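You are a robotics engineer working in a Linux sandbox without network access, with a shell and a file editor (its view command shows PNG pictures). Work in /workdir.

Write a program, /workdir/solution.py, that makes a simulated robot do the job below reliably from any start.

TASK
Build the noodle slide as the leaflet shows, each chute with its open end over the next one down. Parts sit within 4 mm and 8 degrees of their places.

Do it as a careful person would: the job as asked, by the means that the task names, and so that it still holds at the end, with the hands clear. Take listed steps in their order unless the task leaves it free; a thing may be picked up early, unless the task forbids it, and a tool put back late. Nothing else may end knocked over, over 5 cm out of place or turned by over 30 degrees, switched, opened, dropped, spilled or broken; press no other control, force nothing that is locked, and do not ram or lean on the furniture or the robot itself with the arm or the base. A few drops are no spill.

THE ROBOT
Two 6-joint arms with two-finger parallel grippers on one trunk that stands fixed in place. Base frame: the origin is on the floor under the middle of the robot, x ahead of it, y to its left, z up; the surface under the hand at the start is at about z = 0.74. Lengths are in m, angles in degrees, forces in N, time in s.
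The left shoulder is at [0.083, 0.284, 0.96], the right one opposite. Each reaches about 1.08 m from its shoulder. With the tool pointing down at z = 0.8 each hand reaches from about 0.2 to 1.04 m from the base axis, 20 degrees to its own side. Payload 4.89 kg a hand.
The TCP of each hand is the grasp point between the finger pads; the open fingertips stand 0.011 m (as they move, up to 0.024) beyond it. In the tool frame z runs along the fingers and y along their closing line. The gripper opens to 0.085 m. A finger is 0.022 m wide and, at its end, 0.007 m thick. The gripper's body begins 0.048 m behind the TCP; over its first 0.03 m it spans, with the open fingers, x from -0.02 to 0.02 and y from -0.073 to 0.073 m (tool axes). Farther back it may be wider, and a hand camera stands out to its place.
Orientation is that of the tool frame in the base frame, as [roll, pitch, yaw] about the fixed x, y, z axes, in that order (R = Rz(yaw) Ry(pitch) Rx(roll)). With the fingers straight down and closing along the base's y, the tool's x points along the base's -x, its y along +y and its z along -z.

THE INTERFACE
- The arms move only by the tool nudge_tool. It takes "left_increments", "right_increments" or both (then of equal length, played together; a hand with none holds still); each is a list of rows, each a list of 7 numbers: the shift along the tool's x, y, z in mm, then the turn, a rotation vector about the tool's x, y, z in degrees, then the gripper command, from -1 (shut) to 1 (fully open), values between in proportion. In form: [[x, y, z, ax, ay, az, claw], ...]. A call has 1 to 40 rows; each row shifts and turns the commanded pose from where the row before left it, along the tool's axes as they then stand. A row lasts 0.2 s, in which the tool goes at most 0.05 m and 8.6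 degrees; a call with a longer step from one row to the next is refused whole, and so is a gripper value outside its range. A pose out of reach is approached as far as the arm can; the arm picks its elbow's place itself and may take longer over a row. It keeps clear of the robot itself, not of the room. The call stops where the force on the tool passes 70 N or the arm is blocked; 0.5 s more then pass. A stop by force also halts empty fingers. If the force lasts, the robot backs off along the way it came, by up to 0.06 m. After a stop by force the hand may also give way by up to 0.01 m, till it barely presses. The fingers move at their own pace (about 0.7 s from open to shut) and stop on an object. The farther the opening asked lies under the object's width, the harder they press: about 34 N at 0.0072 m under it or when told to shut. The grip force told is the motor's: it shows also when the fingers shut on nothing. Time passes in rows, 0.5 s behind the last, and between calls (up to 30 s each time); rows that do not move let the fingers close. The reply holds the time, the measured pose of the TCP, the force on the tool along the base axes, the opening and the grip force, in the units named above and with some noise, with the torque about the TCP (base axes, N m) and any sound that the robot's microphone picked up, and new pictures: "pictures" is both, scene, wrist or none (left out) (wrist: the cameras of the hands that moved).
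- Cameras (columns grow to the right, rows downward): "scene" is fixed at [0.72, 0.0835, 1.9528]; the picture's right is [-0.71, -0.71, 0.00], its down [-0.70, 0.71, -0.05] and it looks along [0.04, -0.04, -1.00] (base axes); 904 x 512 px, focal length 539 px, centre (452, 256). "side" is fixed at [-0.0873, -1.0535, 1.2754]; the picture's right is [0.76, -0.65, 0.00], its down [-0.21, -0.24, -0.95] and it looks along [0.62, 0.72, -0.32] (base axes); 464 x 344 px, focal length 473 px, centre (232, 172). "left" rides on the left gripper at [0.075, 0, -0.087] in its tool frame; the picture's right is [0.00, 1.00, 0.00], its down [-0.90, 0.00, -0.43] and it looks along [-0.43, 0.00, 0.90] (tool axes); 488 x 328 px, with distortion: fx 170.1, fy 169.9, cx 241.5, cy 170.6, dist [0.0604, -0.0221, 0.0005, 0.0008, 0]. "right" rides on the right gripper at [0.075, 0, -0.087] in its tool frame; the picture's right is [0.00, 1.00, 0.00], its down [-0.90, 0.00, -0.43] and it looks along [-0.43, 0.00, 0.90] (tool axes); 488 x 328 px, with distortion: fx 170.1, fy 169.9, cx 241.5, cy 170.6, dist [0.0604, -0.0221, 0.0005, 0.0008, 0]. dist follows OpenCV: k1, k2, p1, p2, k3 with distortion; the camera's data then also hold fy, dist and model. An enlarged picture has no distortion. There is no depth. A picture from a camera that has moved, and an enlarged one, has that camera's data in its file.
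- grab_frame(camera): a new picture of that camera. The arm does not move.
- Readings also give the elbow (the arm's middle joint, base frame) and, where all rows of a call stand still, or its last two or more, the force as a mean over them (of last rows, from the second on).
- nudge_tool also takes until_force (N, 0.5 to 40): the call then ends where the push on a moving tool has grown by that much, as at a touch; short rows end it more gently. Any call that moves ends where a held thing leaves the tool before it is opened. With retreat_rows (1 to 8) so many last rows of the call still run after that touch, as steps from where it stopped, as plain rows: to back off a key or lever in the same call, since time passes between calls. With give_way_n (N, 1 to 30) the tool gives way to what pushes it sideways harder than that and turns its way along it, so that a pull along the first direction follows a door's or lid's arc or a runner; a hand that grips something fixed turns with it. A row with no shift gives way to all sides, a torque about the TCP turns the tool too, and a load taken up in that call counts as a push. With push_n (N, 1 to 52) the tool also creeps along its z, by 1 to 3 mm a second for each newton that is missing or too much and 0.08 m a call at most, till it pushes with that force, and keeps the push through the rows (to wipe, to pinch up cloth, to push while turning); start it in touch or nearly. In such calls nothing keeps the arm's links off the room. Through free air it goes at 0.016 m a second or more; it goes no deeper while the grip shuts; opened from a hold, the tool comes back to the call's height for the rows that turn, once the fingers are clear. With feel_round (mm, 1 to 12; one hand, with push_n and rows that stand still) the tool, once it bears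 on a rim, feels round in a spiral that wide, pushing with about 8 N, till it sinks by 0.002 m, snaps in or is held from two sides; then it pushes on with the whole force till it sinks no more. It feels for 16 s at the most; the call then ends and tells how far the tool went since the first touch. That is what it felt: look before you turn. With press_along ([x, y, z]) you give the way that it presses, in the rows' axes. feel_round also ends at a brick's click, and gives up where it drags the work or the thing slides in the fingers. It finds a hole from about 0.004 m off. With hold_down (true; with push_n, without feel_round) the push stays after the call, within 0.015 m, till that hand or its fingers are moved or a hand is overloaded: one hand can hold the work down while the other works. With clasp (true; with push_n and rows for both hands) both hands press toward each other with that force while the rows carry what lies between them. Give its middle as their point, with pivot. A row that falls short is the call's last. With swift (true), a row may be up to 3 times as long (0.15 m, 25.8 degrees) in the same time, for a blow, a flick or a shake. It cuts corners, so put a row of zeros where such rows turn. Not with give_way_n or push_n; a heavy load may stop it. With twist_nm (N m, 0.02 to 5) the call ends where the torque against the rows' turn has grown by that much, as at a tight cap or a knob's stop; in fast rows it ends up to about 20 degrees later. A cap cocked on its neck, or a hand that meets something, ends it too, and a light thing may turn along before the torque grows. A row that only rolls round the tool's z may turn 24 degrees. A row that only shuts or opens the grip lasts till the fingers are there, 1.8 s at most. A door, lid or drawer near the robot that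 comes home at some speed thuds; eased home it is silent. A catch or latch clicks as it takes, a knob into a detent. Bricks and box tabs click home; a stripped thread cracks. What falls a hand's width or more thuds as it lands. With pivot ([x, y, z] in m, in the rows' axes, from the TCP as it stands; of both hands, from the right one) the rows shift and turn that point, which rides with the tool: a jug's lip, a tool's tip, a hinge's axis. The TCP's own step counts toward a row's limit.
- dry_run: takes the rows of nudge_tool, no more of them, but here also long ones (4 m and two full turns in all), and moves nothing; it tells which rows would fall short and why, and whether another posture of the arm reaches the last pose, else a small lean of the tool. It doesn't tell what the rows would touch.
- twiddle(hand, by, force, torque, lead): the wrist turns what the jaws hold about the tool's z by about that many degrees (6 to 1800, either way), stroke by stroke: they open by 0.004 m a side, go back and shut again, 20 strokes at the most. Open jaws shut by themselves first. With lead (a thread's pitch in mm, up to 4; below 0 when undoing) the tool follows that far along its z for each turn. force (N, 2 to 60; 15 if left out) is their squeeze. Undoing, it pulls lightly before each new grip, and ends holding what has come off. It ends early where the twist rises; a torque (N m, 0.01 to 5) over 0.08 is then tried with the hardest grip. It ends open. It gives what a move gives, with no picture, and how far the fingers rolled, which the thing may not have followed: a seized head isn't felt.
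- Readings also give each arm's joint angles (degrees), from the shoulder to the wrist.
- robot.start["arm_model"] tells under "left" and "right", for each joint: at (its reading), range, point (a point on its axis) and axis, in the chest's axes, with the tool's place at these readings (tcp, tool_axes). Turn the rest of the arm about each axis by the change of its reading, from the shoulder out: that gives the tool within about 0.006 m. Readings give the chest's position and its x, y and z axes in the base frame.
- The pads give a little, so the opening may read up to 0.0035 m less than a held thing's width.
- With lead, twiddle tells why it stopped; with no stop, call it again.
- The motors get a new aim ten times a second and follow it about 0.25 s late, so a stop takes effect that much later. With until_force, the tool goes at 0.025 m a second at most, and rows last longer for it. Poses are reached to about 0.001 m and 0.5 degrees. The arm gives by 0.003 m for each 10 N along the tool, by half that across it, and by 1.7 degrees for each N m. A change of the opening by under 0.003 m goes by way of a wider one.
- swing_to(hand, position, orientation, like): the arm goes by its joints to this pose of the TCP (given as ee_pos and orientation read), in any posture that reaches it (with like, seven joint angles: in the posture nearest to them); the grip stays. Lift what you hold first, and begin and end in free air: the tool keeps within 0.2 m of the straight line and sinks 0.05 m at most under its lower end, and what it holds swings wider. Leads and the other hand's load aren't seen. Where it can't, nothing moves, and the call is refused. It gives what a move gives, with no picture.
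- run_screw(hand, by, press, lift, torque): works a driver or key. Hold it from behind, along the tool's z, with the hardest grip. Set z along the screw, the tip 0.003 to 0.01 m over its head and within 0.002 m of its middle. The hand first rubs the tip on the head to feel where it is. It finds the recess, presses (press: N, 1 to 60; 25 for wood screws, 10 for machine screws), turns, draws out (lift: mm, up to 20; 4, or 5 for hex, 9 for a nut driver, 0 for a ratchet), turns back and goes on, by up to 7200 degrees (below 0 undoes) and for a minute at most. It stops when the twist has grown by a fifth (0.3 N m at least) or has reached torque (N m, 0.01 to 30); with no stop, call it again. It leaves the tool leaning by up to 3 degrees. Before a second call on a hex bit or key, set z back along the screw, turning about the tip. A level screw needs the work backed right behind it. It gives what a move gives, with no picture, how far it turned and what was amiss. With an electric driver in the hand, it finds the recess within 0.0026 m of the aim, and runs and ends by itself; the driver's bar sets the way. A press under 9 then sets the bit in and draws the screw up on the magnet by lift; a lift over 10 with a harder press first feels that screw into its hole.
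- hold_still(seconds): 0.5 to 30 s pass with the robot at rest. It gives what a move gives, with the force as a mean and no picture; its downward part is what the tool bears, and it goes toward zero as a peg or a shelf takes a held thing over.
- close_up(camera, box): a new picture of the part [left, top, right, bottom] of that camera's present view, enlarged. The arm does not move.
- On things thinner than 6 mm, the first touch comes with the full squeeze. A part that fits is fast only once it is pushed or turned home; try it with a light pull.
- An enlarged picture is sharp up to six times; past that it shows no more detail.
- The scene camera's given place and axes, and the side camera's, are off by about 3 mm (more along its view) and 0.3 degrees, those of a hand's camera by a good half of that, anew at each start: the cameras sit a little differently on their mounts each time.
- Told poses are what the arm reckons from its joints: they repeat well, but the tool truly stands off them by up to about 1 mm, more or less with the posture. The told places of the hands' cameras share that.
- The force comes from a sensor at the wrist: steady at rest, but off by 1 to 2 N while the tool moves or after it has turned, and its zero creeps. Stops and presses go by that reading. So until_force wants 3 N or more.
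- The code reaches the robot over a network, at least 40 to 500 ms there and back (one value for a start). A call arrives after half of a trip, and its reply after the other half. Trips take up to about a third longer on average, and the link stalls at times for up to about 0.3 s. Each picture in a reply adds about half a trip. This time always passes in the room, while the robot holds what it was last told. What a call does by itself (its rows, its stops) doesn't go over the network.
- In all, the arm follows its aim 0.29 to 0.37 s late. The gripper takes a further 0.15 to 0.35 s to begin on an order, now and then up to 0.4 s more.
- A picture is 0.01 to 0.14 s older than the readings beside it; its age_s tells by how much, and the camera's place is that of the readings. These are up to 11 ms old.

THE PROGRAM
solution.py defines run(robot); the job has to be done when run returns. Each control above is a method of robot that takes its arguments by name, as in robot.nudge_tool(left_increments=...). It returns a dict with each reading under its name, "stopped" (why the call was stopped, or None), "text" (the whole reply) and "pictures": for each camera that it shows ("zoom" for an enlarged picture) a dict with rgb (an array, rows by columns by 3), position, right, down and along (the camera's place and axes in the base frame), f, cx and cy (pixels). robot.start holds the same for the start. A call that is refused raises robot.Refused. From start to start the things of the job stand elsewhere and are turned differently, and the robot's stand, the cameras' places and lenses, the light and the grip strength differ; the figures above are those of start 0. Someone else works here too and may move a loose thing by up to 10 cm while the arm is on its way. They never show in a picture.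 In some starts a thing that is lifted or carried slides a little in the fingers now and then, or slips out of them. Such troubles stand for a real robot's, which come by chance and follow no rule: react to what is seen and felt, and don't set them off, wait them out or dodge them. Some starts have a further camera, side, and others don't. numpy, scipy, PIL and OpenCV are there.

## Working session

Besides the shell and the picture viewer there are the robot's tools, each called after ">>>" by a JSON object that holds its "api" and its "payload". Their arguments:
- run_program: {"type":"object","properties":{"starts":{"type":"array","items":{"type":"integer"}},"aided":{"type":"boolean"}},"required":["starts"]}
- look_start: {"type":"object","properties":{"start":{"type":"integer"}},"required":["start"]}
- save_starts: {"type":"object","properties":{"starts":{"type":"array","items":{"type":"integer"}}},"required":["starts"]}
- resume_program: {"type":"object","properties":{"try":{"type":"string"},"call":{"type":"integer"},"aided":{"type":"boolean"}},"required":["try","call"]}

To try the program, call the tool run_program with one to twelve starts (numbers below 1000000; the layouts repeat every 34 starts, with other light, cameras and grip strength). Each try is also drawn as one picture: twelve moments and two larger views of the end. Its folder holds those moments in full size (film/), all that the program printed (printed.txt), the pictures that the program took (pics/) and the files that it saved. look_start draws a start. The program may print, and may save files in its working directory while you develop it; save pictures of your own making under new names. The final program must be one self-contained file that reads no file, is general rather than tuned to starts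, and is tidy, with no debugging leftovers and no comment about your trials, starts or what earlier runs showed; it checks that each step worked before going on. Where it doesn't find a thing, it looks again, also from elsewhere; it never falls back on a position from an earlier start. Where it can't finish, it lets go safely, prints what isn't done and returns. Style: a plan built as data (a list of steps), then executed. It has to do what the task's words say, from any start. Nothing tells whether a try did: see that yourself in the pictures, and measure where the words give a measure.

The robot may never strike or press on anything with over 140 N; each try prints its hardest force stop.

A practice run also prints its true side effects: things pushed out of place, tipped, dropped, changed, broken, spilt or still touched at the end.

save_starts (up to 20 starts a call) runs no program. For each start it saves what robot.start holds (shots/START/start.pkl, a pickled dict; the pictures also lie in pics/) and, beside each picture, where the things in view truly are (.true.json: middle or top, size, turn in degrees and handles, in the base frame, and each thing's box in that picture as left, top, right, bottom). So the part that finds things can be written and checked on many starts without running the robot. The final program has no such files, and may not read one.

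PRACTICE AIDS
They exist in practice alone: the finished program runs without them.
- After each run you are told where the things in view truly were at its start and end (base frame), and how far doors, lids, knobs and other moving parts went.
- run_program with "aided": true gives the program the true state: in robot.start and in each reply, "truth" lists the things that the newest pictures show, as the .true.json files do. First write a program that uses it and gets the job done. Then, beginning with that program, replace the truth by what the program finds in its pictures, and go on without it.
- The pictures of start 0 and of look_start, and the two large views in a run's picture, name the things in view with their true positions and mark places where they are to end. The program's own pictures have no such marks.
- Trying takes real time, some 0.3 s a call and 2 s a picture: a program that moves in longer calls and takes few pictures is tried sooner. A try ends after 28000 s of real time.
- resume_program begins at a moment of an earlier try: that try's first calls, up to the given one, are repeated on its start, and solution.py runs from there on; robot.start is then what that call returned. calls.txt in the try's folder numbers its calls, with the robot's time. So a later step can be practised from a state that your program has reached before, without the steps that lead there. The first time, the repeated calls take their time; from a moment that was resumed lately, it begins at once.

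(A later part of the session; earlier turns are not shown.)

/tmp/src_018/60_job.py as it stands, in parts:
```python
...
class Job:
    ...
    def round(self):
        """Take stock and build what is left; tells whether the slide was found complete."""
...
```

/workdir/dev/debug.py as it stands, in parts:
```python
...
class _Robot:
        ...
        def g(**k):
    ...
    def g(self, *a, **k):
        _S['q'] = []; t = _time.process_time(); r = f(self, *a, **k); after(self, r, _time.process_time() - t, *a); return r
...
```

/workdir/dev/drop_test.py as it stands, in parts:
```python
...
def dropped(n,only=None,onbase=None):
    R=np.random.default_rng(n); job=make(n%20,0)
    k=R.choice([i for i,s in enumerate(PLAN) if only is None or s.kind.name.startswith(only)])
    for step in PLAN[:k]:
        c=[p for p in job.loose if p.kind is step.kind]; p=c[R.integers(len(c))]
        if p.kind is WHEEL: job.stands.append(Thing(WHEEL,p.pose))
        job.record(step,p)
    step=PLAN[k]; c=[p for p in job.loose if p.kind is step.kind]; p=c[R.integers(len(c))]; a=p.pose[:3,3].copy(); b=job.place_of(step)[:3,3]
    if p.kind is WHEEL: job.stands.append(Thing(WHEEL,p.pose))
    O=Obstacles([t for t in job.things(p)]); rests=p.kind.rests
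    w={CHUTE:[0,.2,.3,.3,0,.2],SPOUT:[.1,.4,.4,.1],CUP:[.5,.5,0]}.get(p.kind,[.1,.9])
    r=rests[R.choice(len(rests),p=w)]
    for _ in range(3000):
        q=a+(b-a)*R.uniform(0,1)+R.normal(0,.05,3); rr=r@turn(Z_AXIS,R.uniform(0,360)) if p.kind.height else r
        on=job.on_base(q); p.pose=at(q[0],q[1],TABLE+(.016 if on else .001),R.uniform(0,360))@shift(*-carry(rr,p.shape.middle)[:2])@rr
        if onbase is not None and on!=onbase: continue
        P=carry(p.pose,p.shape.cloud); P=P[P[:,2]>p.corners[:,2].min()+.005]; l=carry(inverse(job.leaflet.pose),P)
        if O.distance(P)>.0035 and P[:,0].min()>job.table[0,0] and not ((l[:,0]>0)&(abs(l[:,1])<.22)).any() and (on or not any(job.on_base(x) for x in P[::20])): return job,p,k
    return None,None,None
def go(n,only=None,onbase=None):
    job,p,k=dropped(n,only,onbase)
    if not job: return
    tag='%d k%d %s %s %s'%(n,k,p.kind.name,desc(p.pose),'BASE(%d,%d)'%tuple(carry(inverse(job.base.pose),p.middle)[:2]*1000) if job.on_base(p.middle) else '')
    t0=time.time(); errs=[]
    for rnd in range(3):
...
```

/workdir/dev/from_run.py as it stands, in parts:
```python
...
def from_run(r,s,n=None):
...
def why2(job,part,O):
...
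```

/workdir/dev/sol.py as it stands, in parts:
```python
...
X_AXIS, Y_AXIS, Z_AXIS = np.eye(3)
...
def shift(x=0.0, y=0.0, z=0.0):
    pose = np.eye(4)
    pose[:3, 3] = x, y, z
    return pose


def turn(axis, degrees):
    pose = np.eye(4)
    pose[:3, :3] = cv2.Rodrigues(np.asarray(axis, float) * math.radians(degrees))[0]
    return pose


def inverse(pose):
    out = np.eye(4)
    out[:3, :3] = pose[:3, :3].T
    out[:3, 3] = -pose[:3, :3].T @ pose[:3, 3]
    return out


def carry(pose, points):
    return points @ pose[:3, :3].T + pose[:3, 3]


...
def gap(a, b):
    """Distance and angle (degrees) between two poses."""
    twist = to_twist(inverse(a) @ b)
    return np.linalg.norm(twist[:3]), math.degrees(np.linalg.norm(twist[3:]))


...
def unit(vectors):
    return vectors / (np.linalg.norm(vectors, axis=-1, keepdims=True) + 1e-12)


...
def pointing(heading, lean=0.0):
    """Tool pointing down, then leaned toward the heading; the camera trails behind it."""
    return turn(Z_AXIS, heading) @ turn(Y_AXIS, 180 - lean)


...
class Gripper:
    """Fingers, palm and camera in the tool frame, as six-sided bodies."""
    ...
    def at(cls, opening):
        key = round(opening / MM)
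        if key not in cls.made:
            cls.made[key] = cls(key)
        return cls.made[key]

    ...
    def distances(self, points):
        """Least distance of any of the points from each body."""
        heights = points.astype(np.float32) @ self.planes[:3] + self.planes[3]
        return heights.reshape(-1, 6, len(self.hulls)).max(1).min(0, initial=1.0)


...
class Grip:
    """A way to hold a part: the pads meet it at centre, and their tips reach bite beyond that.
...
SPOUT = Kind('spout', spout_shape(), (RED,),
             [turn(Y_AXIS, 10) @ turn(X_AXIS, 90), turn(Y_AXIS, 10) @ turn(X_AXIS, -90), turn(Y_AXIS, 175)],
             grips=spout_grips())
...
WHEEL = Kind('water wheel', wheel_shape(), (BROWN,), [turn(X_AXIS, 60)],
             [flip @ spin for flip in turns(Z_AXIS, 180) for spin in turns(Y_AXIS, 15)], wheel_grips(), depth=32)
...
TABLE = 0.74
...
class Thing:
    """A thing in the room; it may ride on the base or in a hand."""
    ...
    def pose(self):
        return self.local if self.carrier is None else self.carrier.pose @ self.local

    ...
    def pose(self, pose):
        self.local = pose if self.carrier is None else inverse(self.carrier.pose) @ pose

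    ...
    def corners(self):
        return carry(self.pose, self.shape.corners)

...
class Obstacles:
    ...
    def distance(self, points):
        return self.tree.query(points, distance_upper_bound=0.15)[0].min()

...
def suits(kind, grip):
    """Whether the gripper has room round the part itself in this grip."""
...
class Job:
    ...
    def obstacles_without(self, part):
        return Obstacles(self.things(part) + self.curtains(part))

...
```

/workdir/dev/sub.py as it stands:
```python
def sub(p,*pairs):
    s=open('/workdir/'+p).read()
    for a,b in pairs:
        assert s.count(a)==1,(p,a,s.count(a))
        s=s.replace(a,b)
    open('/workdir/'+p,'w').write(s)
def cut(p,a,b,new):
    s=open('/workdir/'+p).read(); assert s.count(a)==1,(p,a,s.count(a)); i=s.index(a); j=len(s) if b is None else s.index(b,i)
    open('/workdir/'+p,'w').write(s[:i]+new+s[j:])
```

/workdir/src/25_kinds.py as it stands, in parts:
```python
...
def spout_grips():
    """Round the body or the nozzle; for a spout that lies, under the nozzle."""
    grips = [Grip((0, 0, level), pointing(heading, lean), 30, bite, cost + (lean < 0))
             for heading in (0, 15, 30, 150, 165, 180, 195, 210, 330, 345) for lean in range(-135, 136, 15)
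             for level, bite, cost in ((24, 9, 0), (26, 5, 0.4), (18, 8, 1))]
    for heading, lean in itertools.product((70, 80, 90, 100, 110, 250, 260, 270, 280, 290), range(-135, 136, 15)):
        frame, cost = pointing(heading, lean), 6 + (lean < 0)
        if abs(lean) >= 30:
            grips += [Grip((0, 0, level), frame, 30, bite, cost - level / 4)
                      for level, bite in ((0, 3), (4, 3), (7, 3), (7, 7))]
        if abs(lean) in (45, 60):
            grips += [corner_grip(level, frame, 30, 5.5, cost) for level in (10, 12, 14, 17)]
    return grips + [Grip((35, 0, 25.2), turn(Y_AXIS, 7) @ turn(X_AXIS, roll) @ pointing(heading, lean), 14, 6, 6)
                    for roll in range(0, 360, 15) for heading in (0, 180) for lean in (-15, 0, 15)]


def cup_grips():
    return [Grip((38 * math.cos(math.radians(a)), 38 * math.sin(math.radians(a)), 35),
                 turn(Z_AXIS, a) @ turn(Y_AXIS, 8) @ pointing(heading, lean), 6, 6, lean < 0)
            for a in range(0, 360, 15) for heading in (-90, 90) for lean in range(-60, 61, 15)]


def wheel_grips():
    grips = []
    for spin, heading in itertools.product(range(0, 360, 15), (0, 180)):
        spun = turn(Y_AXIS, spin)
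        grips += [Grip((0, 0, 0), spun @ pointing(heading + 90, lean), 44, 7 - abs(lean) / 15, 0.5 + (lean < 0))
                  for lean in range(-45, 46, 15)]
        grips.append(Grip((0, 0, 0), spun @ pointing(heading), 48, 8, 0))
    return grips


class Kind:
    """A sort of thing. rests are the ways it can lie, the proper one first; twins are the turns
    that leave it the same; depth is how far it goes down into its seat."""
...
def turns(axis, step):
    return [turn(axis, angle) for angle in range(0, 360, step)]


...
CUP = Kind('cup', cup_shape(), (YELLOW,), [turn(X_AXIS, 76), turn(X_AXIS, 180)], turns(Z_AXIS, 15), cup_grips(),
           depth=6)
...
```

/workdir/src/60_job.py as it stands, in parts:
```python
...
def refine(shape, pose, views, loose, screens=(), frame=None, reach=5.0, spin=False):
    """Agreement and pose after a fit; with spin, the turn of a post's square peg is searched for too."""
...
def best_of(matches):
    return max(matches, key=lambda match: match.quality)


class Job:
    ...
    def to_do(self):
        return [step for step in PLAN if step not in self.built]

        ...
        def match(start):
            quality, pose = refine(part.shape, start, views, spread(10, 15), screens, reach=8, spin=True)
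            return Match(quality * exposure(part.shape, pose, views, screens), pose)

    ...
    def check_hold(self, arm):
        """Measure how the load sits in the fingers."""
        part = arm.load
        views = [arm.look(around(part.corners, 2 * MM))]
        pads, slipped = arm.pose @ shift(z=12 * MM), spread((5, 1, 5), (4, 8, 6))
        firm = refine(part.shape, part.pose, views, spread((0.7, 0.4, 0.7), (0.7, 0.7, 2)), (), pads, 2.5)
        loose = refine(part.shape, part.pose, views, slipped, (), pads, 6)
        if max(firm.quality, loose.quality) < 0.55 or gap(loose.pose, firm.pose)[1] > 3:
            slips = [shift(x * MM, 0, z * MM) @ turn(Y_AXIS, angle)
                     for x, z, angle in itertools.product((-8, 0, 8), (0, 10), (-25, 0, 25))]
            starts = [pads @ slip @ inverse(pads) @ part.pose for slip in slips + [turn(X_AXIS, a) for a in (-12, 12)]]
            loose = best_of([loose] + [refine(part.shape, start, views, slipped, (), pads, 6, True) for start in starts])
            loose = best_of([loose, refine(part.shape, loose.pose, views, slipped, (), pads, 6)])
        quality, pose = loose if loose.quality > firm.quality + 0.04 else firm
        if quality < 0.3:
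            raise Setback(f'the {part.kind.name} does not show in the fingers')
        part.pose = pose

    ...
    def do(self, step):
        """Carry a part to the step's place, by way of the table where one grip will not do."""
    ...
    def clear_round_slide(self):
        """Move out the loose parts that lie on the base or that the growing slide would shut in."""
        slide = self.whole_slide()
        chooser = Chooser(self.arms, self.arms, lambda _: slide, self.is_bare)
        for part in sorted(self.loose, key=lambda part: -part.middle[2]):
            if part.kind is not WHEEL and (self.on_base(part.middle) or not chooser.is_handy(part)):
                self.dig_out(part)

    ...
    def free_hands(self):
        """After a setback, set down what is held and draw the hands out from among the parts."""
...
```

View /workdir/dev/o.png

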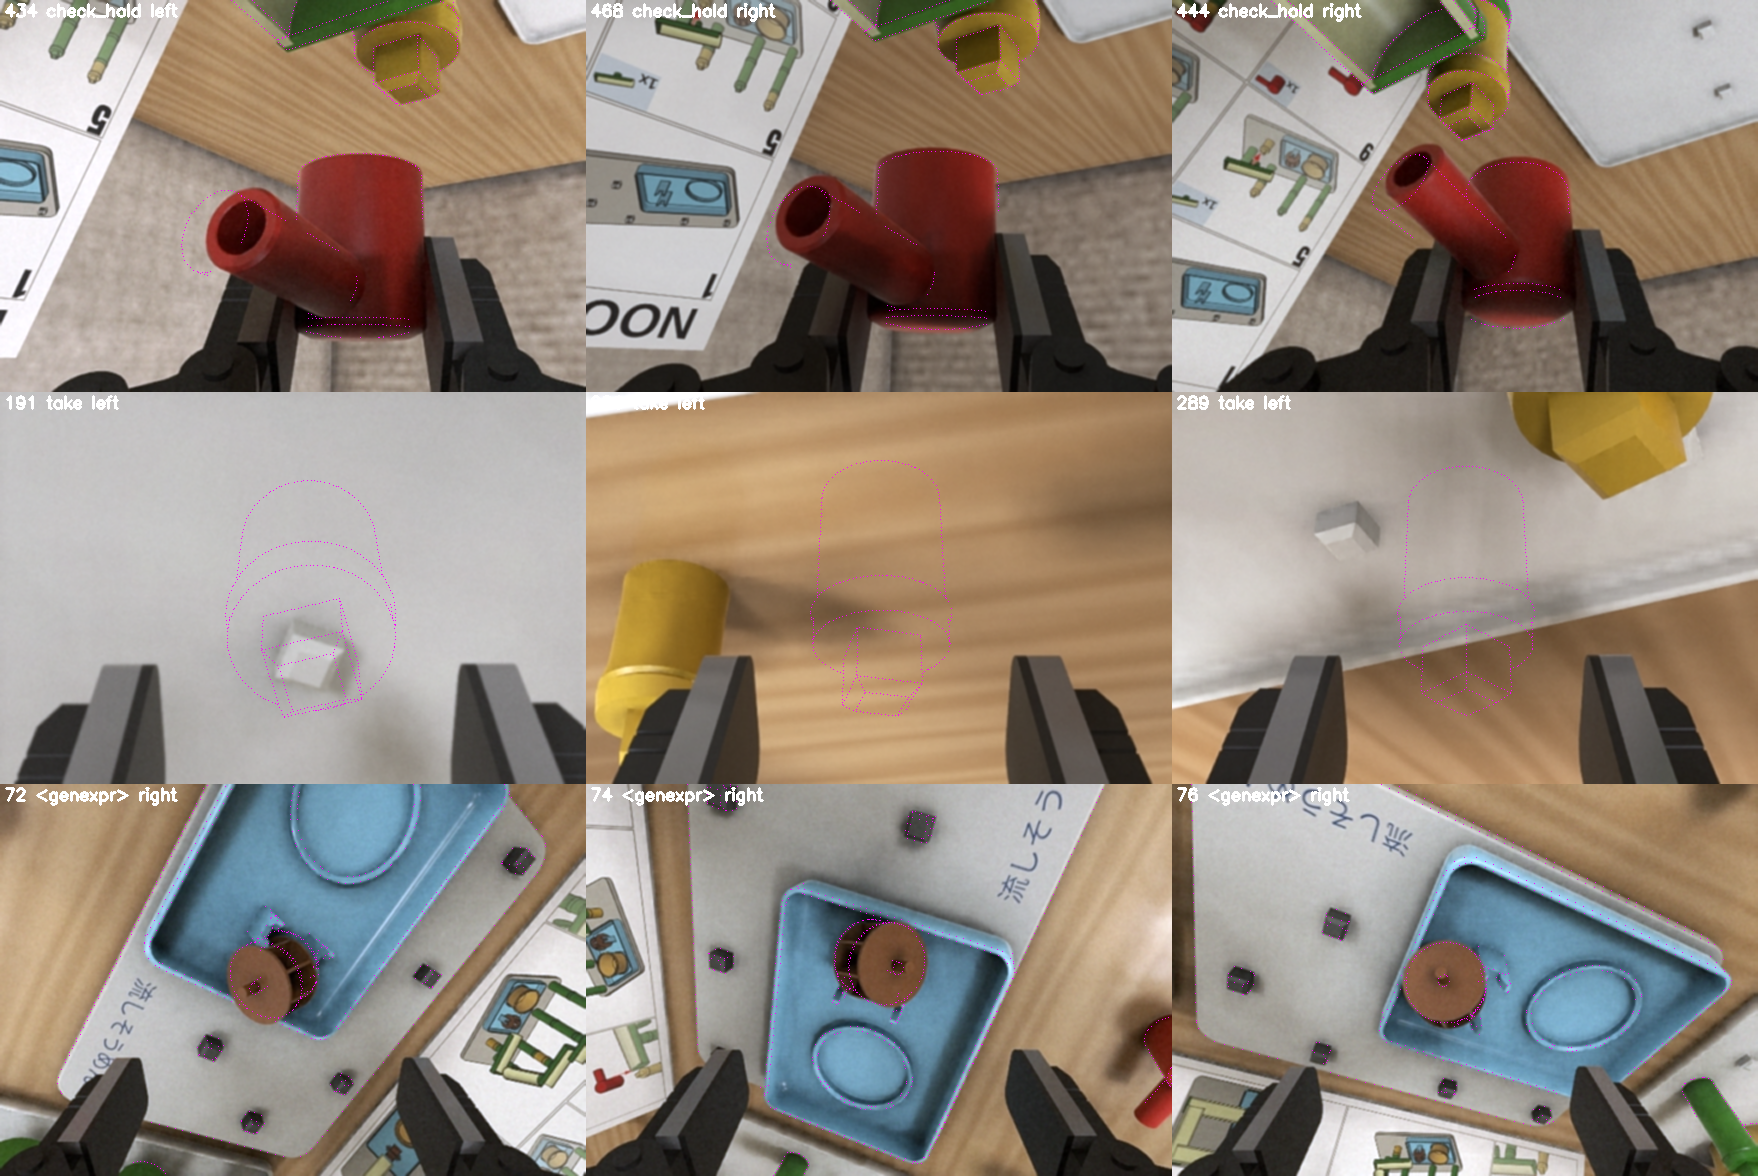

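```bash
cd /workdir/dev; sed -n '/^def wheel_shape/,/^def /p' ../src/20_shapes.py; cat > t.py <<'E'
from from_run import *
for h in (0,15,20,30):
    print(h,[ (l,round(float(Gripper.at(.03).distances(carry(inverse(g.pose),SPOUT.shape.cloud[SPOUT.shape.cloud[:,0]>.0165]))[:4].min())*1000,1)) for l in (-60,-45,-30,-15,0,15,30,45,60) for g in [Grip((0,0,26),pointing(h,l),30,5,0)]])
job=from_run(19,102); p=[p for p in job.loose if p.kind is WHEEL][0]; print((inverse(job.base.pose)@p.pose).round(3))
why2(job,p,job.obstacles_without(p))
E
python3 t.py; grep -h "hold" ../runs/019_start*/log.txt | awk '{print $4,$5}' | tr -d '[],' | sort -n | head -12
```

```text
def wheel_shape():
    profile = [(3, -24), (3, -13), (22, -13), (22, -11), (20.5, -11)]
    return Shape(turned(profile + [(r, -z) for r, z in profile[::-1]], BROWN, turn(X_AXIS, -90)))


def base_shape(sites):
0 [(-60, 8.0), (-45, 8.0), (-30, 8.1), (-15, 8.1), (0, 8.6), (15, 8.3), (30, 8.1), (45, 8.1), (60, 10.0)]
15 [(-60, 1.6), (-45, 3.0), (-30, 3.2), (-15, 4.9), (0, 4.9), (15, 4.9), (30, 4.6), (45, 6.0), (60, 8.7)]
20 [(-60, -0.5), (-45, 1.8), (-30, 2.1), (-15, 3.6), (0, 3.6), (15, 3.6), (30, 3.6), (45, 5.3), (60, 7.5)]
30 [(-60, -3.4), (-45, -0.8), (-30, -0.1), (-15, 1.5), (0, 1.2), (15, 1.2), (30, 1.4), (45, 3.5), (60, 4.8)]
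[[ 0.558  0.401  0.726  0.009]
 [ 0.718 -0.672 -0.18  -0.033]
 [ 0.416  0.622 -0.663  0.043]
 [ 0.     0.     0.     1.   ]]
   water wheel 845.0 -71.5 783.3 yaw -37.5 tilt 131.6 middle [845. -71. 783.] leaflet 1019.2 -40.8 745.5 yaw 0.9 tilt 1.2
      left {'reach': 79, 'body0': 20, 'floor': 21, 'body3': 2}
      right {'floor': 16, 'reach': 84, 'body0': 20, 'body3': 2}
0.28 0.46
0.3 0.64
0.36 0.71
0.38 0.69
0.39 0.67
0.4 0.73
0.41 0.71
0.41 0.74
0.42 0.73
0.43 0.59
0.44 0.56
0.44 0.57
```

```bash
cd /workdir/dev; cat > e.py <<'E'
from sub import *
sub('src/25_kinds.py',
('''for heading in (0, 15, 30, 150, 165, 180, 195, 210, 330, 345)''','''for heading in (0, 9, 18, 162, 171, 180, 189, 198, 342, 351)'''),
('''def wheel_grips():
    grips = []
''','''def stub_grip(frame, outward):
    """On one end of the wheel's axle, with the corners of the pads just short of the disc."""
    across = frame[:3, 0] * math.copysign(1, frame[:3, 0] @ outward)
    overlap = 4.8 / (across - frame[:3, 2]).dot(outward)
    return Grip(20.5 * outward + (11 - overlap) * across, frame, 6, overlap, 8)


def wheel_grips():
    """Across the discs or by the axle's ends; for a wheel that has fallen also by one disc or one end."""
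    grips = []
'''),
('''        grips.append(Grip((0, 0, 0), spun @ pointing(heading), 48, 8, 0))
''','''        grips.append(Grip((0, 0, 0), spun @ pointing(heading), 48, 8, 0))
        for lean in range(-90, 91, 15):
            frame = spun @ pointing(heading + 90, lean)
            outward = Y_AXIS * math.copysign(1, -frame[1, 2] if lean else heading - 90)
            grips += [stub_grip(frame, outward)] + [Grip(12 * outward, frame, 44, 5, 7)] * (abs(lean) > 30)
'''))
sub('src/60_job.py',
('''            loose = best_of([loose] + [refine(part.shape, start, views, slipped, (), pads, 6, True) for start in starts])
''','''            matches = [loose] + [refine(part.shape, start, views, slipped, (), pads, 6, True) for start in starts]
            loose = max(matches, key=lambda match: match.quality - gap(match.pose, part.pose)[1] / 350)
'''))
sub('dev/drop_test.py',
('''        if onbase is not None and on!=onbase: continue
''','''        if onbase is not None and on!=onbase: continue
        if os.environ.get('LEAN'):
            w=R.normal(0,1,3); w[2]=0; m=p.middle; p.pose=shift(*m)@shift(z=.06)@turn(unit(w),R.uniform(0,30))@shift(*-m)@p.pose
            for _ in range(90):
                if O.distance(carry(p.pose,p.shape.cloud))<.003 or p.corners[:,2].min()<TABLE+.001: break
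                p.pose=shift(z=-.001)@p.pose
            if p.corners[:,2].min()<TABLE+.02 and p.corners[:,0].min()>job.table[0,0] and p.corners[:,0].max()<job.leaflet.pose[0,3]: return job,p,k
            continue
'''))
E
python3 e.py; cat > t2.py <<'E'
from from_run import *
def finish(job,tag,upto=16):
    errs=[]; t0=time.time()
    for a in job.arms: a.pose=a.rest
    for rnd in range(3):
        try:
            job.free_hands(); job.clear_round_slide(); job.out.append('|')
            for step in job.to_do()[:upto]: job.do(step)
            break
        except Setback as e: errs.append(str(e))
    odd=[o for o in job.out if '/' in o or '>' in o or o=='|' or int(o[4:])>45]
    print('FAIL' if len(errs)==3 else 'ok  ',tag,'%.0fs'%(time.time()-t0),errs[:2] or '',' '.join(odd)[:500],flush=True)
if __name__=='__main__':
    print(len(WHEEL.grips),sum(suits(WHEEL,g) for g in WHEEL.grips))
    job=from_run(19,102); job.stands.append(Thing(WHEEL,at(.905,-.44,.768,90))); finish(job,102,1)
E
python3 t2.py; cd ..; LEAN=1 timeout 500 python3 dev/drop_test.py water b "range(0,20)" > /tmp/a.txt & LEAN=1 timeout 500 python3 dev/drop_test.py cup b "range(0,20)" > /tmp/b.txt; wait; cut -c1-200 /tmp/a.txt /tmp/b.txt
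```

```text
1392 968
ok   102 10s  | wa:r11/w44/c7
ok   0 k0 water wheel 854.7 -179.8 780.3 yaw -173.2 tilt 54.8 BASE(117,-26) 11s  |
ok   1 k0 water wheel 921.1 -176.2 781.3 yaw 152.4 tilt 60.8 BASE(-98,-40) 13s  |
ok   2 k0 water wheel 931.6 -51.0 779.3 yaw 35.2 tilt 82.8 BASE(109,67) 11s  | wa:l46
ok   3 k0 water wheel 890.8 -24.7 778.0 yaw 17.9 tilt 20.1 BASE(91,56) 15s  lo:l15>(980,515) ch:r45/w4/c6>(944,-424) |
ok   4 k0 water wheel 935.2 -202.5 774.3 yaw 136.6 tilt 74.3 BASE(150,102) 11s  | wa:r51
ok   5 k0 water wheel 827.4 -59.6 778.3 yaw 21.9 tilt 59.0 BASE(108,-26) 10s  |
ok   6 k0 water wheel 938.8 -153.8 777.3 yaw 3.2 tilt 58.8 BASE(99,64) 10s  |
ok   7 k0 water wheel 849.0 -65.8 777.3 yaw 52.3 tilt 62.1 BASE(68,16) 15s  lo:l15>(920,485) |
ok   8 k0 water wheel 866.1 -246.9 780.3 yaw -127.3 tilt 51.9 BASE(150,13) 13s  ch:r27/w6/c8>(949,-581) |
ok   9 k0 water wheel 845.1 -161.1 780.3 yaw 175.0 tilt 30.6 BASE(63,-4) 13s  |
ok   10 k0 water wheel 877.2 -239.9 779.3 yaw -62.5 tilt 61.3 BASE(88,43) 12s  |
ok   11 k0 water wheel 834.4 -124.5 780.3 yaw -7.0 tilt 49.5 BASE(130,-19) 10s  |
ok   12 k0 water wheel 913.7 -204.5 779.3 yaw 68.3 tilt 61.1 BASE(152,55) 11s  | wa:r22/w44/c7
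ok   13 k0 water wheel 812.0 -27.5 778.3 yaw -161.9 tilt 58.5 BASE(4,72) 11s  |
ok   14 k0 water wheel 847.4 -9.7 780.3 yaw -0.9 tilt 64.8 BASE(67,-3) 10s  |
ok   15 k0 water wheel 801.6 -259.2 779.3 yaw 53.2 tilt 89.2 BASE(109,-82) 11s  |
ok   16 k0 water wheel 877.0 -213.1 779.3 yaw 55.6 tilt 51.9 BASE(72,-104) 13s  ch:r45/w4/c6>(953,-517) | wa:r7/w44/c7
ok   17 k0 water wheel 749.3 -170.3 779.3 yaw 127.1 tilt 77.4 BASE(138,-81) 14s  | wa:r51
ok   18 k0 water wheel 830.0 -113.4 778.3 yaw 89.2 tilt 72.7 BASE(68,-5) 16s  lo:l30>(845,430) |
ok   19 k0 water wheel 806.0 40.6 780.3 yaw -159.4 tilt 40.1 BASE(-7,65) 11s  |
ok   0 k1 cup 840.1 20.0 784.7 yaw 173.3 tilt 55.7 BASE(-99,-33) 13s  cu:l24>(665,-159) |
ok   1 k1 cup 948.8 -5.5 784.5 yaw 166.8 tilt 64.5 BASE(86,-90) 13s  cu:l54>(685,-209) |
ok   2 k1 cup 828.7 129.6 773.5 yaw 91.3 tilt 28.4 BASE(-77,-10) 12s  cu:l2>(670,-84) |
ok   3 k1 cup 802.7 161.2 770.6 yaw -139.7 tilt 22.6 BASE(-86,-30) 15s  cu:l14>(800,535) lo:l15>(980,515) ch:r45/w4/c6>(944,-424) |
FAIL 4 k1 cup 869.4 88.6 786.1 yaw 102.4 tilt 60.1 BASE(-145,53) 35s ['no grip is free on a cup', 'no grip is free on a cup'] lo:l0>(890,440) lo:l0>(750,440) | | |
ok   5 k1 cup 847.4 120.4 805.6 yaw -110.9 tilt 99.3 BASE(-79,-18) 11s  cu:r69>(840,-454) |
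ok   6 k1 cup 804.8 24.2 783.9 yaw 110.6 tilt 52.9 BASE(-83,-58) 10s  cu:l26>(665,70) |
FAIL 7 k1 cup 894.3 108.5 800.0 yaw 112.0 tilt 89.3 BASE(-111,87) 38s ['no grip is free on a cup', 'no grip is free on a cup'] lo:l15>(920,485) lo:l0>(820,485) | | |
ok   8 k1 cup 934.7 47.4 766.3 yaw -54.2 tilt 20.8 BASE(-140,94) 15s  cu:l11>(925,380) ch:r27/w6/c8>(949,-581) |
ok   9 k1 cup 841.6 -51.0 795.4 yaw -166.7 tilt 84.7 BASE(-66,-17) 14s  cu:l67>(815,390) |
ok   10 k1 cup 801.7 -26.8 798.6 yaw -8.2 tilt 88.2 BASE(-103,-35) 15s  cu:r57>(680,335) |
ok   11 k1 cup 907.6 132.3 767.6 yaw -27.5 tilt 22.7 BASE(-114,68) 12s  cu:l8>(900,485) |
ok   12 k1 cup 943.7 -57.9 760.2 yaw 16.9 tilt 8.7 BASE(8,84) 11s  cu:r12>(655,-49) |
ok   13 k1 cup 892.4 76.1 786.6 yaw 147.0 tilt 64.9 BASE(-86,-45) 9s  cu:l40>(960,530) |
ok   14 k1 cup 827.9 178.3 788.7 yaw -16.2 tilt 71.2 BASE(-100,-34) 10s  cu:l40>(895,535) |
ok   15 k1 cup 843.4 -73.5 803.5 yaw 166.5 tilt 96.3 BASE(-96,-38) 51s  lo:l0>(830,340) cu:l65>(950,340) |
ok   16 k1 cup 845.9 -31.1 782.2 yaw -74.3 tilt 54.0 BASE(20,68) 11s  cu:l23>(810,100) ch:r45/w4/c6>(953,-517) |
ok   17 k1 cup 808.4 77.3 793.2 yaw -4.8 tilt 78.6 BASE(-89,-27) 12s  cu:r47>(645,435) |
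ok   18 k1 cup 785.6 55.4 773.7 yaw -147.9 tilt 29.9 BASE(-105,-58) 13s  cu:l12>(785,430) lo:l30>(865,490) |
ok   19 k1 cup 888.0 159.7 771.9 yaw -51.3 tilt 24.9 BASE(-88,-63) 9s  cu:l8>(885,530) |
```

```bash
cd /workdir/dev; sed -n '/^def cup_shape/,/^def /p' ../src/20_shapes.py; cat > e.py <<'E'
from sub import *
cut('src/25_kinds.py','def cup_grips():','def stub_grip','''def cup_grips():
    """On the rim; for a cup that has fallen over also round its foot."""
    grips = []
    for spun, side in itertools.product(turns(Z_AXIS, 15), (-1, 1)):
        grips += [Grip(carry(spun, np.array([38, 0, 35])), spun @ turn(Y_AXIS, 8) @ pointing(side * 90, lean), 6, 6, lean < 0)
                  for lean in range(-60, 61, 15)]
        grips += [Grip((0, 0, 1), spun @ pointing(0, side * lean), 69, 9, 8 + (side < 0)) for lean in range(75, 181, 15)]
    return grips


''')
E
python3 e.py; cat > t.py <<'E'
from from_run import *
for lean in range(75,181,15):
  print(lean,[(w,lv,b,*(Gripper.at(w/1000).distances(carry(inverse(g.pose),CUP.shape.cloud))[[0,4]]*1000).round(1).tolist()) for w,lv,b in((69,1,9),(68,1,9),(70,6,9)) for g in [Grip((0,0,lv),pointing(0,lean),w,b,0)]])
E
python3 t.py
```

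```text
def cup_shape():
    return Shape(turned([(32, 0), (39, 37), (41.5, 37), (41.5, 41), (37.7, 41), (30, 3)], YELLOW, count=48))


def wheel_shape():
75 [(69, 1, 9, 0.30000001192092896, 4.099999904632568), (68, 1, 9, -0.20000000298023224, 3.700000047683716), (70, 6, 9, -0.10000000149011612, 3.4000000953674316)]
90 [(69, 1, 9, 0.6000000238418579, 7.800000190734863), (68, 1, 9, 0.20000000298023224, 7.400000095367432), (70, 6, 9, -0.10000000149011612, 7.599999904632568)]
105 [(69, 1, 9, 0.699999988079071, 11.5), (68, 1, 9, 0.20000000298023224, 11.0), (70, 6, 9, -0.10000000149011612, 11.100000381469727)]
120 [(69, 1, 9, 0.30000001192092896, 12.899999618530273), (68, 1, 9, 0.20000000298023224, 12.600000381469727), (70, 6, 9, -0.10000000149011612, 12.199999809265137)]
135 [(69, 1, 9, 0.30000001192092896, 14.800000190734863), (68, 1, 9, -0.20000000298023224, 14.300000190734863), (70, 6, 9, -0.10000000149011612, 12.800000190734863)]
150 [(69, 1, 9, 0.30000001192092896, 16.700000762939453), (68, 1, 9, -0.20000000298023224, 16.399999618530273), (70, 6, 9, -0.10000000149011612, 13.899999618530273)]
165 [(69, 1, 9, 1.100000023841858, 20.899999618530273), (68, 1, 9, 0.6000000238418579, 20.399999618530273), (70, 6, 9, 0.5, 17.100000381469727)]
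180 [(69, 1, 9, 0.699999988079071, 26.0), (68, 1, 9, 0.6000000238418579, 26.0), (70, 6, 9, 0.5, 21.0)]
```

```bash
cd /workdir/dev; cat > e.py <<'E'
from sub import *
cut('src/25_kinds.py','def cup_grips():','def stub_grip','''def cup_grips():
    """On the rim; for a cup that has fallen over also round its foot."""
    grips = []
    for spun, side in itertools.product(turns(Z_AXIS, 15), (-1, 1)):
        rim, wall = carry(spun, np.array([38, 0, 35])), spun @ turn(Y_AXIS, 8)
        grips += [Grip(rim, wall @ pointing(side * 90, lean), 6, 6, lean < 0) for lean in range(-60, 61, 15)]
        grips += [Grip((0, 0, 5), spun @ pointing(0, side * lean), 70, 9, 8 + (side < 0))
                  for lean in range(75, 181, 15)]
    return grips


''')
E
python3 e.py; cd ..; export LEAN=1; (timeout 270 python3 dev/drop_test.py cup b "(4,7,15,20,21,22,23,24,25,26)"; timeout 290 python3 dev/drop_test.py short b "range(0,14)") > /tmp/a.txt & timeout 560 python3 dev/drop_test.py chute - "range(0,20)" > /tmp/b.txt; wait; cut -c1-200 /tmp/a.txt /tmp/b.txt
```

```text
ok   4 k1 cup 869.4 88.6 786.1 yaw 102.4 tilt 60.1 BASE(-145,53) 16s  cu:l15/w70/c8>(870,420) | cu:l19/w70/c8>(687,-10)
ok   7 k1 cup 894.3 108.5 800.0 yaw 112.0 tilt 89.3 BASE(-111,87) 18s  cu:l31/w70/c8>(920,465) lo:l15>(820,485) | cu:l1/w70/c8>(677,54)
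FAIL 15 k1 cup 843.4 -73.5 803.5 yaw 166.5 tilt 96.3 BASE(-96,-38) 89s ['no grip is free on a cup', 'no grip is free on a cup'] cu:l16/w70/c8>(850,320) | lo:l0>(930,400) lo:l0>(890,460) | |
ok   20 k1 cup 844.8 15.9 770.1 yaw -167.5 tilt 18.8 BASE(-82,-38) 13s  cu:l10>(665,-159) |
ok   21 k1 cup 975.9 65.8 784.3 yaw -55.9 tilt 64.2 BASE(125,-102) 14s  cu:l35>(905,390) |
ok   22 k1 cup 928.2 190.2 766.3 yaw -22.7 tilt 20.8 BASE(-124,86) 13s  cu:l5>(930,535) |
ok   23 k1 cup 894.6 175.3 787.9 yaw 73.1 tilt 62.6 BASE(-104,74) 19s  cu:l13/w70/c8>(900,515) lo:l15>(800,535) ch:r45/w4/c6>(944,-424) | cu:l4/w70/c8>(674,149)
ok   24 k1 cup 789.6 68.2 772.0 yaw -169.5 tilt 25.2 BASE(-111,-42) 12s  cu:l8>(750,440) |
ok   25 k1 cup 823.9 135.5 768.1 yaw -69.7 tilt 18.7 BASE(-85,-29) 12s  cu:l10>(820,525) |
ok   0 k10 short post 951.1 -41.6 768.0 yaw 172.9 tilt 81.1 BASE(4,67) 23s  sh:l30>(665,60) lo:r30>(665,-159) sh:r22/w26/c6>(945,-495) | sh:r30/w26/c3
ok   1 k9 short post 765.2 -40.4 772.9 yaw -22.7 tilt 97.7 BASE(27,105) 4s  sh:l13/w26/c6>(688,-16) | sh:r45/w26/c3
ok   2 k10 short post 968.5 23.8 769.7 yaw -148.4 tilt 92.5 BASE(17,97) 20s  sh:l15>(930,535) lo:l15>(670,-84) sh:l18/w26/c3>(816,511) | sh:l30/w26/c3
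ok   3 k10 short post 836.1 3.2 758.9 yaw -130.1 tilt 16.1 BASE(58,-1) 9s  sh:l16>(840,535) ch:r45/w4/c6>(944,-424) |
ok   4 k10 short post 916.5 38.8 774.1 yaw -138.0 tilt 98.2 BASE(-72,98) 56s  sh:l15>(910,440) lo:r15>(910,-519) lo:l15>(830,440) sh:r0>(750,-539) lo:r0>(670,-539) lo:r15>(970,-559) lo:l15>(750,440) s
ok   5 k10 short post 950.7 131.3 761.6 yaw -127.2 tilt 26.9 BASE(-86,97) 73s  sh:l15>(980,505) lo:l15>(900,525) lo:l15>(820,525) sh:l12>(740,525) |
ok   6 k9 short post 957.5 32.5 768.9 yaw -138.6 tilt 90.5 BASE(-104,64) 54s  lo:r30>(665,-49) lo:l30>(665,70) sh:r0>(665,-129) lo:r0>(925,-529) lo:r15>(765,-529) lo:l30>(965,430) lo:l15>(885,430) sh:
ok   7 k10 short post 711.0 -67.0 769.3 yaw 77.4 tilt 88.9 BASE(70,-98) 5s  sh:r4>(813,-451) | sh:r45/w26/c3
ok   8 k10 short post 915.8 -217.2 769.3 yaw -111.3 tilt 91.4 BASE(131,85) 6s  sh:r15>(925,-555) ch:r27/w6/c8>(829,-578) | sh:r0/w26/c6>(728,-153)
ok   0 k14 chute 879.5 -279.9 757.8 yaw -118.1 tilt 80.9  22s  ch:r21>(667,-176) ch:r15>(688,-556) ch:r0>(940,-518) ch:r18/w23/c7>(825,-539) | ch:r50/w6/c7
FAIL 1 k12 chute 714.8 28.5 791.5 yaw 59.7 tilt 99.0  3s ['no grip is free on a chute', 'no grip is free on a chute'] | | |
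ok   2 k14 chute 735.1 -224.8 750.4 yaw 60.1 tilt 27.4  2s  | ch:r10/w40/c4
ok   3 k14 chute 989.2 -163.8 779.2 yaw 78.6 tilt 78.3  6s  ch:r21/w23/c7>(944,-405) | ch:r33/w4/c6>(662,178)
ok   4 k13 chute 966.3 -134.5 792.9 yaw 74.4 tilt 162.1  10s  ch:r0>(926,-557) ch:r42/w26/c6>(733,-536) | ch:r45/w26/c7>(716,-500) ch:r59/w5/c6
ok   5 k13 chute 782.3 -187.5 755.3 yaw -161.4 tilt 60.0  10s  | ch:l38/w40/c3>(663,108)
ok   6 k12 chute 944.1 -302.6 781.0 yaw 50.6 tilt 75.1  9s  | ch:r16/w40/c4 ch:r57>(707,-86) ch:r33/w40/c2
ok   7 k14 chute 887.9 -206.9 750.3 yaw 55.3 tilt 10.1  13s  | ch:r7>(662,-111)
ok   8 k13 chute 671.9 -291.8 765.4 yaw 162.9 tilt 78.8  8s  | ch:l50/w40/c6>(667,-176)
ok   9 k12 chute 945.1 -320.8 783.7 yaw 48.6 tilt 168.9  8s  | ch:r11/w26/c6>(929,-568) ch:r45/w26/c7>(874,-610) ch:r50/w6/c11
ok   10 k14 chute 785.8 -449.8 771.8 yaw 80.3 tilt 88.7  1s  | ch:r58/w40/c6
ok   11 k11 chute 781.3 -222.7 780.6 yaw -47.4 tilt 173.7  13s  | ch:r41/w26/c7>(744,-455) ch:r33/w4/c6>(936,-492) ch:r33/w40/c2
ok   12 k13 chute 708.3 -223.3 752.9 yaw -165.6 tilt 65.2  3s  ch:r35/w4/c6>(656,-54) |
ok   13 k14 chute 812.1 -202.7 762.1 yaw -67.2 tilt 90.2  3s  | ch:r0/w23/c7>(860,-409) ch:r61/w5/c8
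ok   14 k11 chute 794.1 -86.5 769.7 yaw 107.8 tilt 80.6  5s  | ch:l63/w5/c6
ok   15 k14 chute 715.3 -173.9 764.3 yaw -54.3 tilt 53.2  2s  | ch:r25/w40/c5
ok   16 k13 chute 847.3 -358.3 804.3 yaw 29.8 tilt 158.9  23s  ch:r45/w4/c6>(953,-517) | ch:r50/w26/c7>(909,-560) ch:r33/w4/c6>(914,-519)
ok   17 k13 chute 830.9 -284.0 755.9 yaw -142.5 tilt 78.2  3s  ch:r61/w5/c8>(668,-561) |
ok   18 k14 chute 713.5 -229.7 759.5 yaw -165.2 tilt 58.2  2s  |
ok   19 k13 chute 825.6 -45.0 774.1 yaw 155.6 tilt 92.6  2s  ch:r49/w4/c6>(800,-428) |
```

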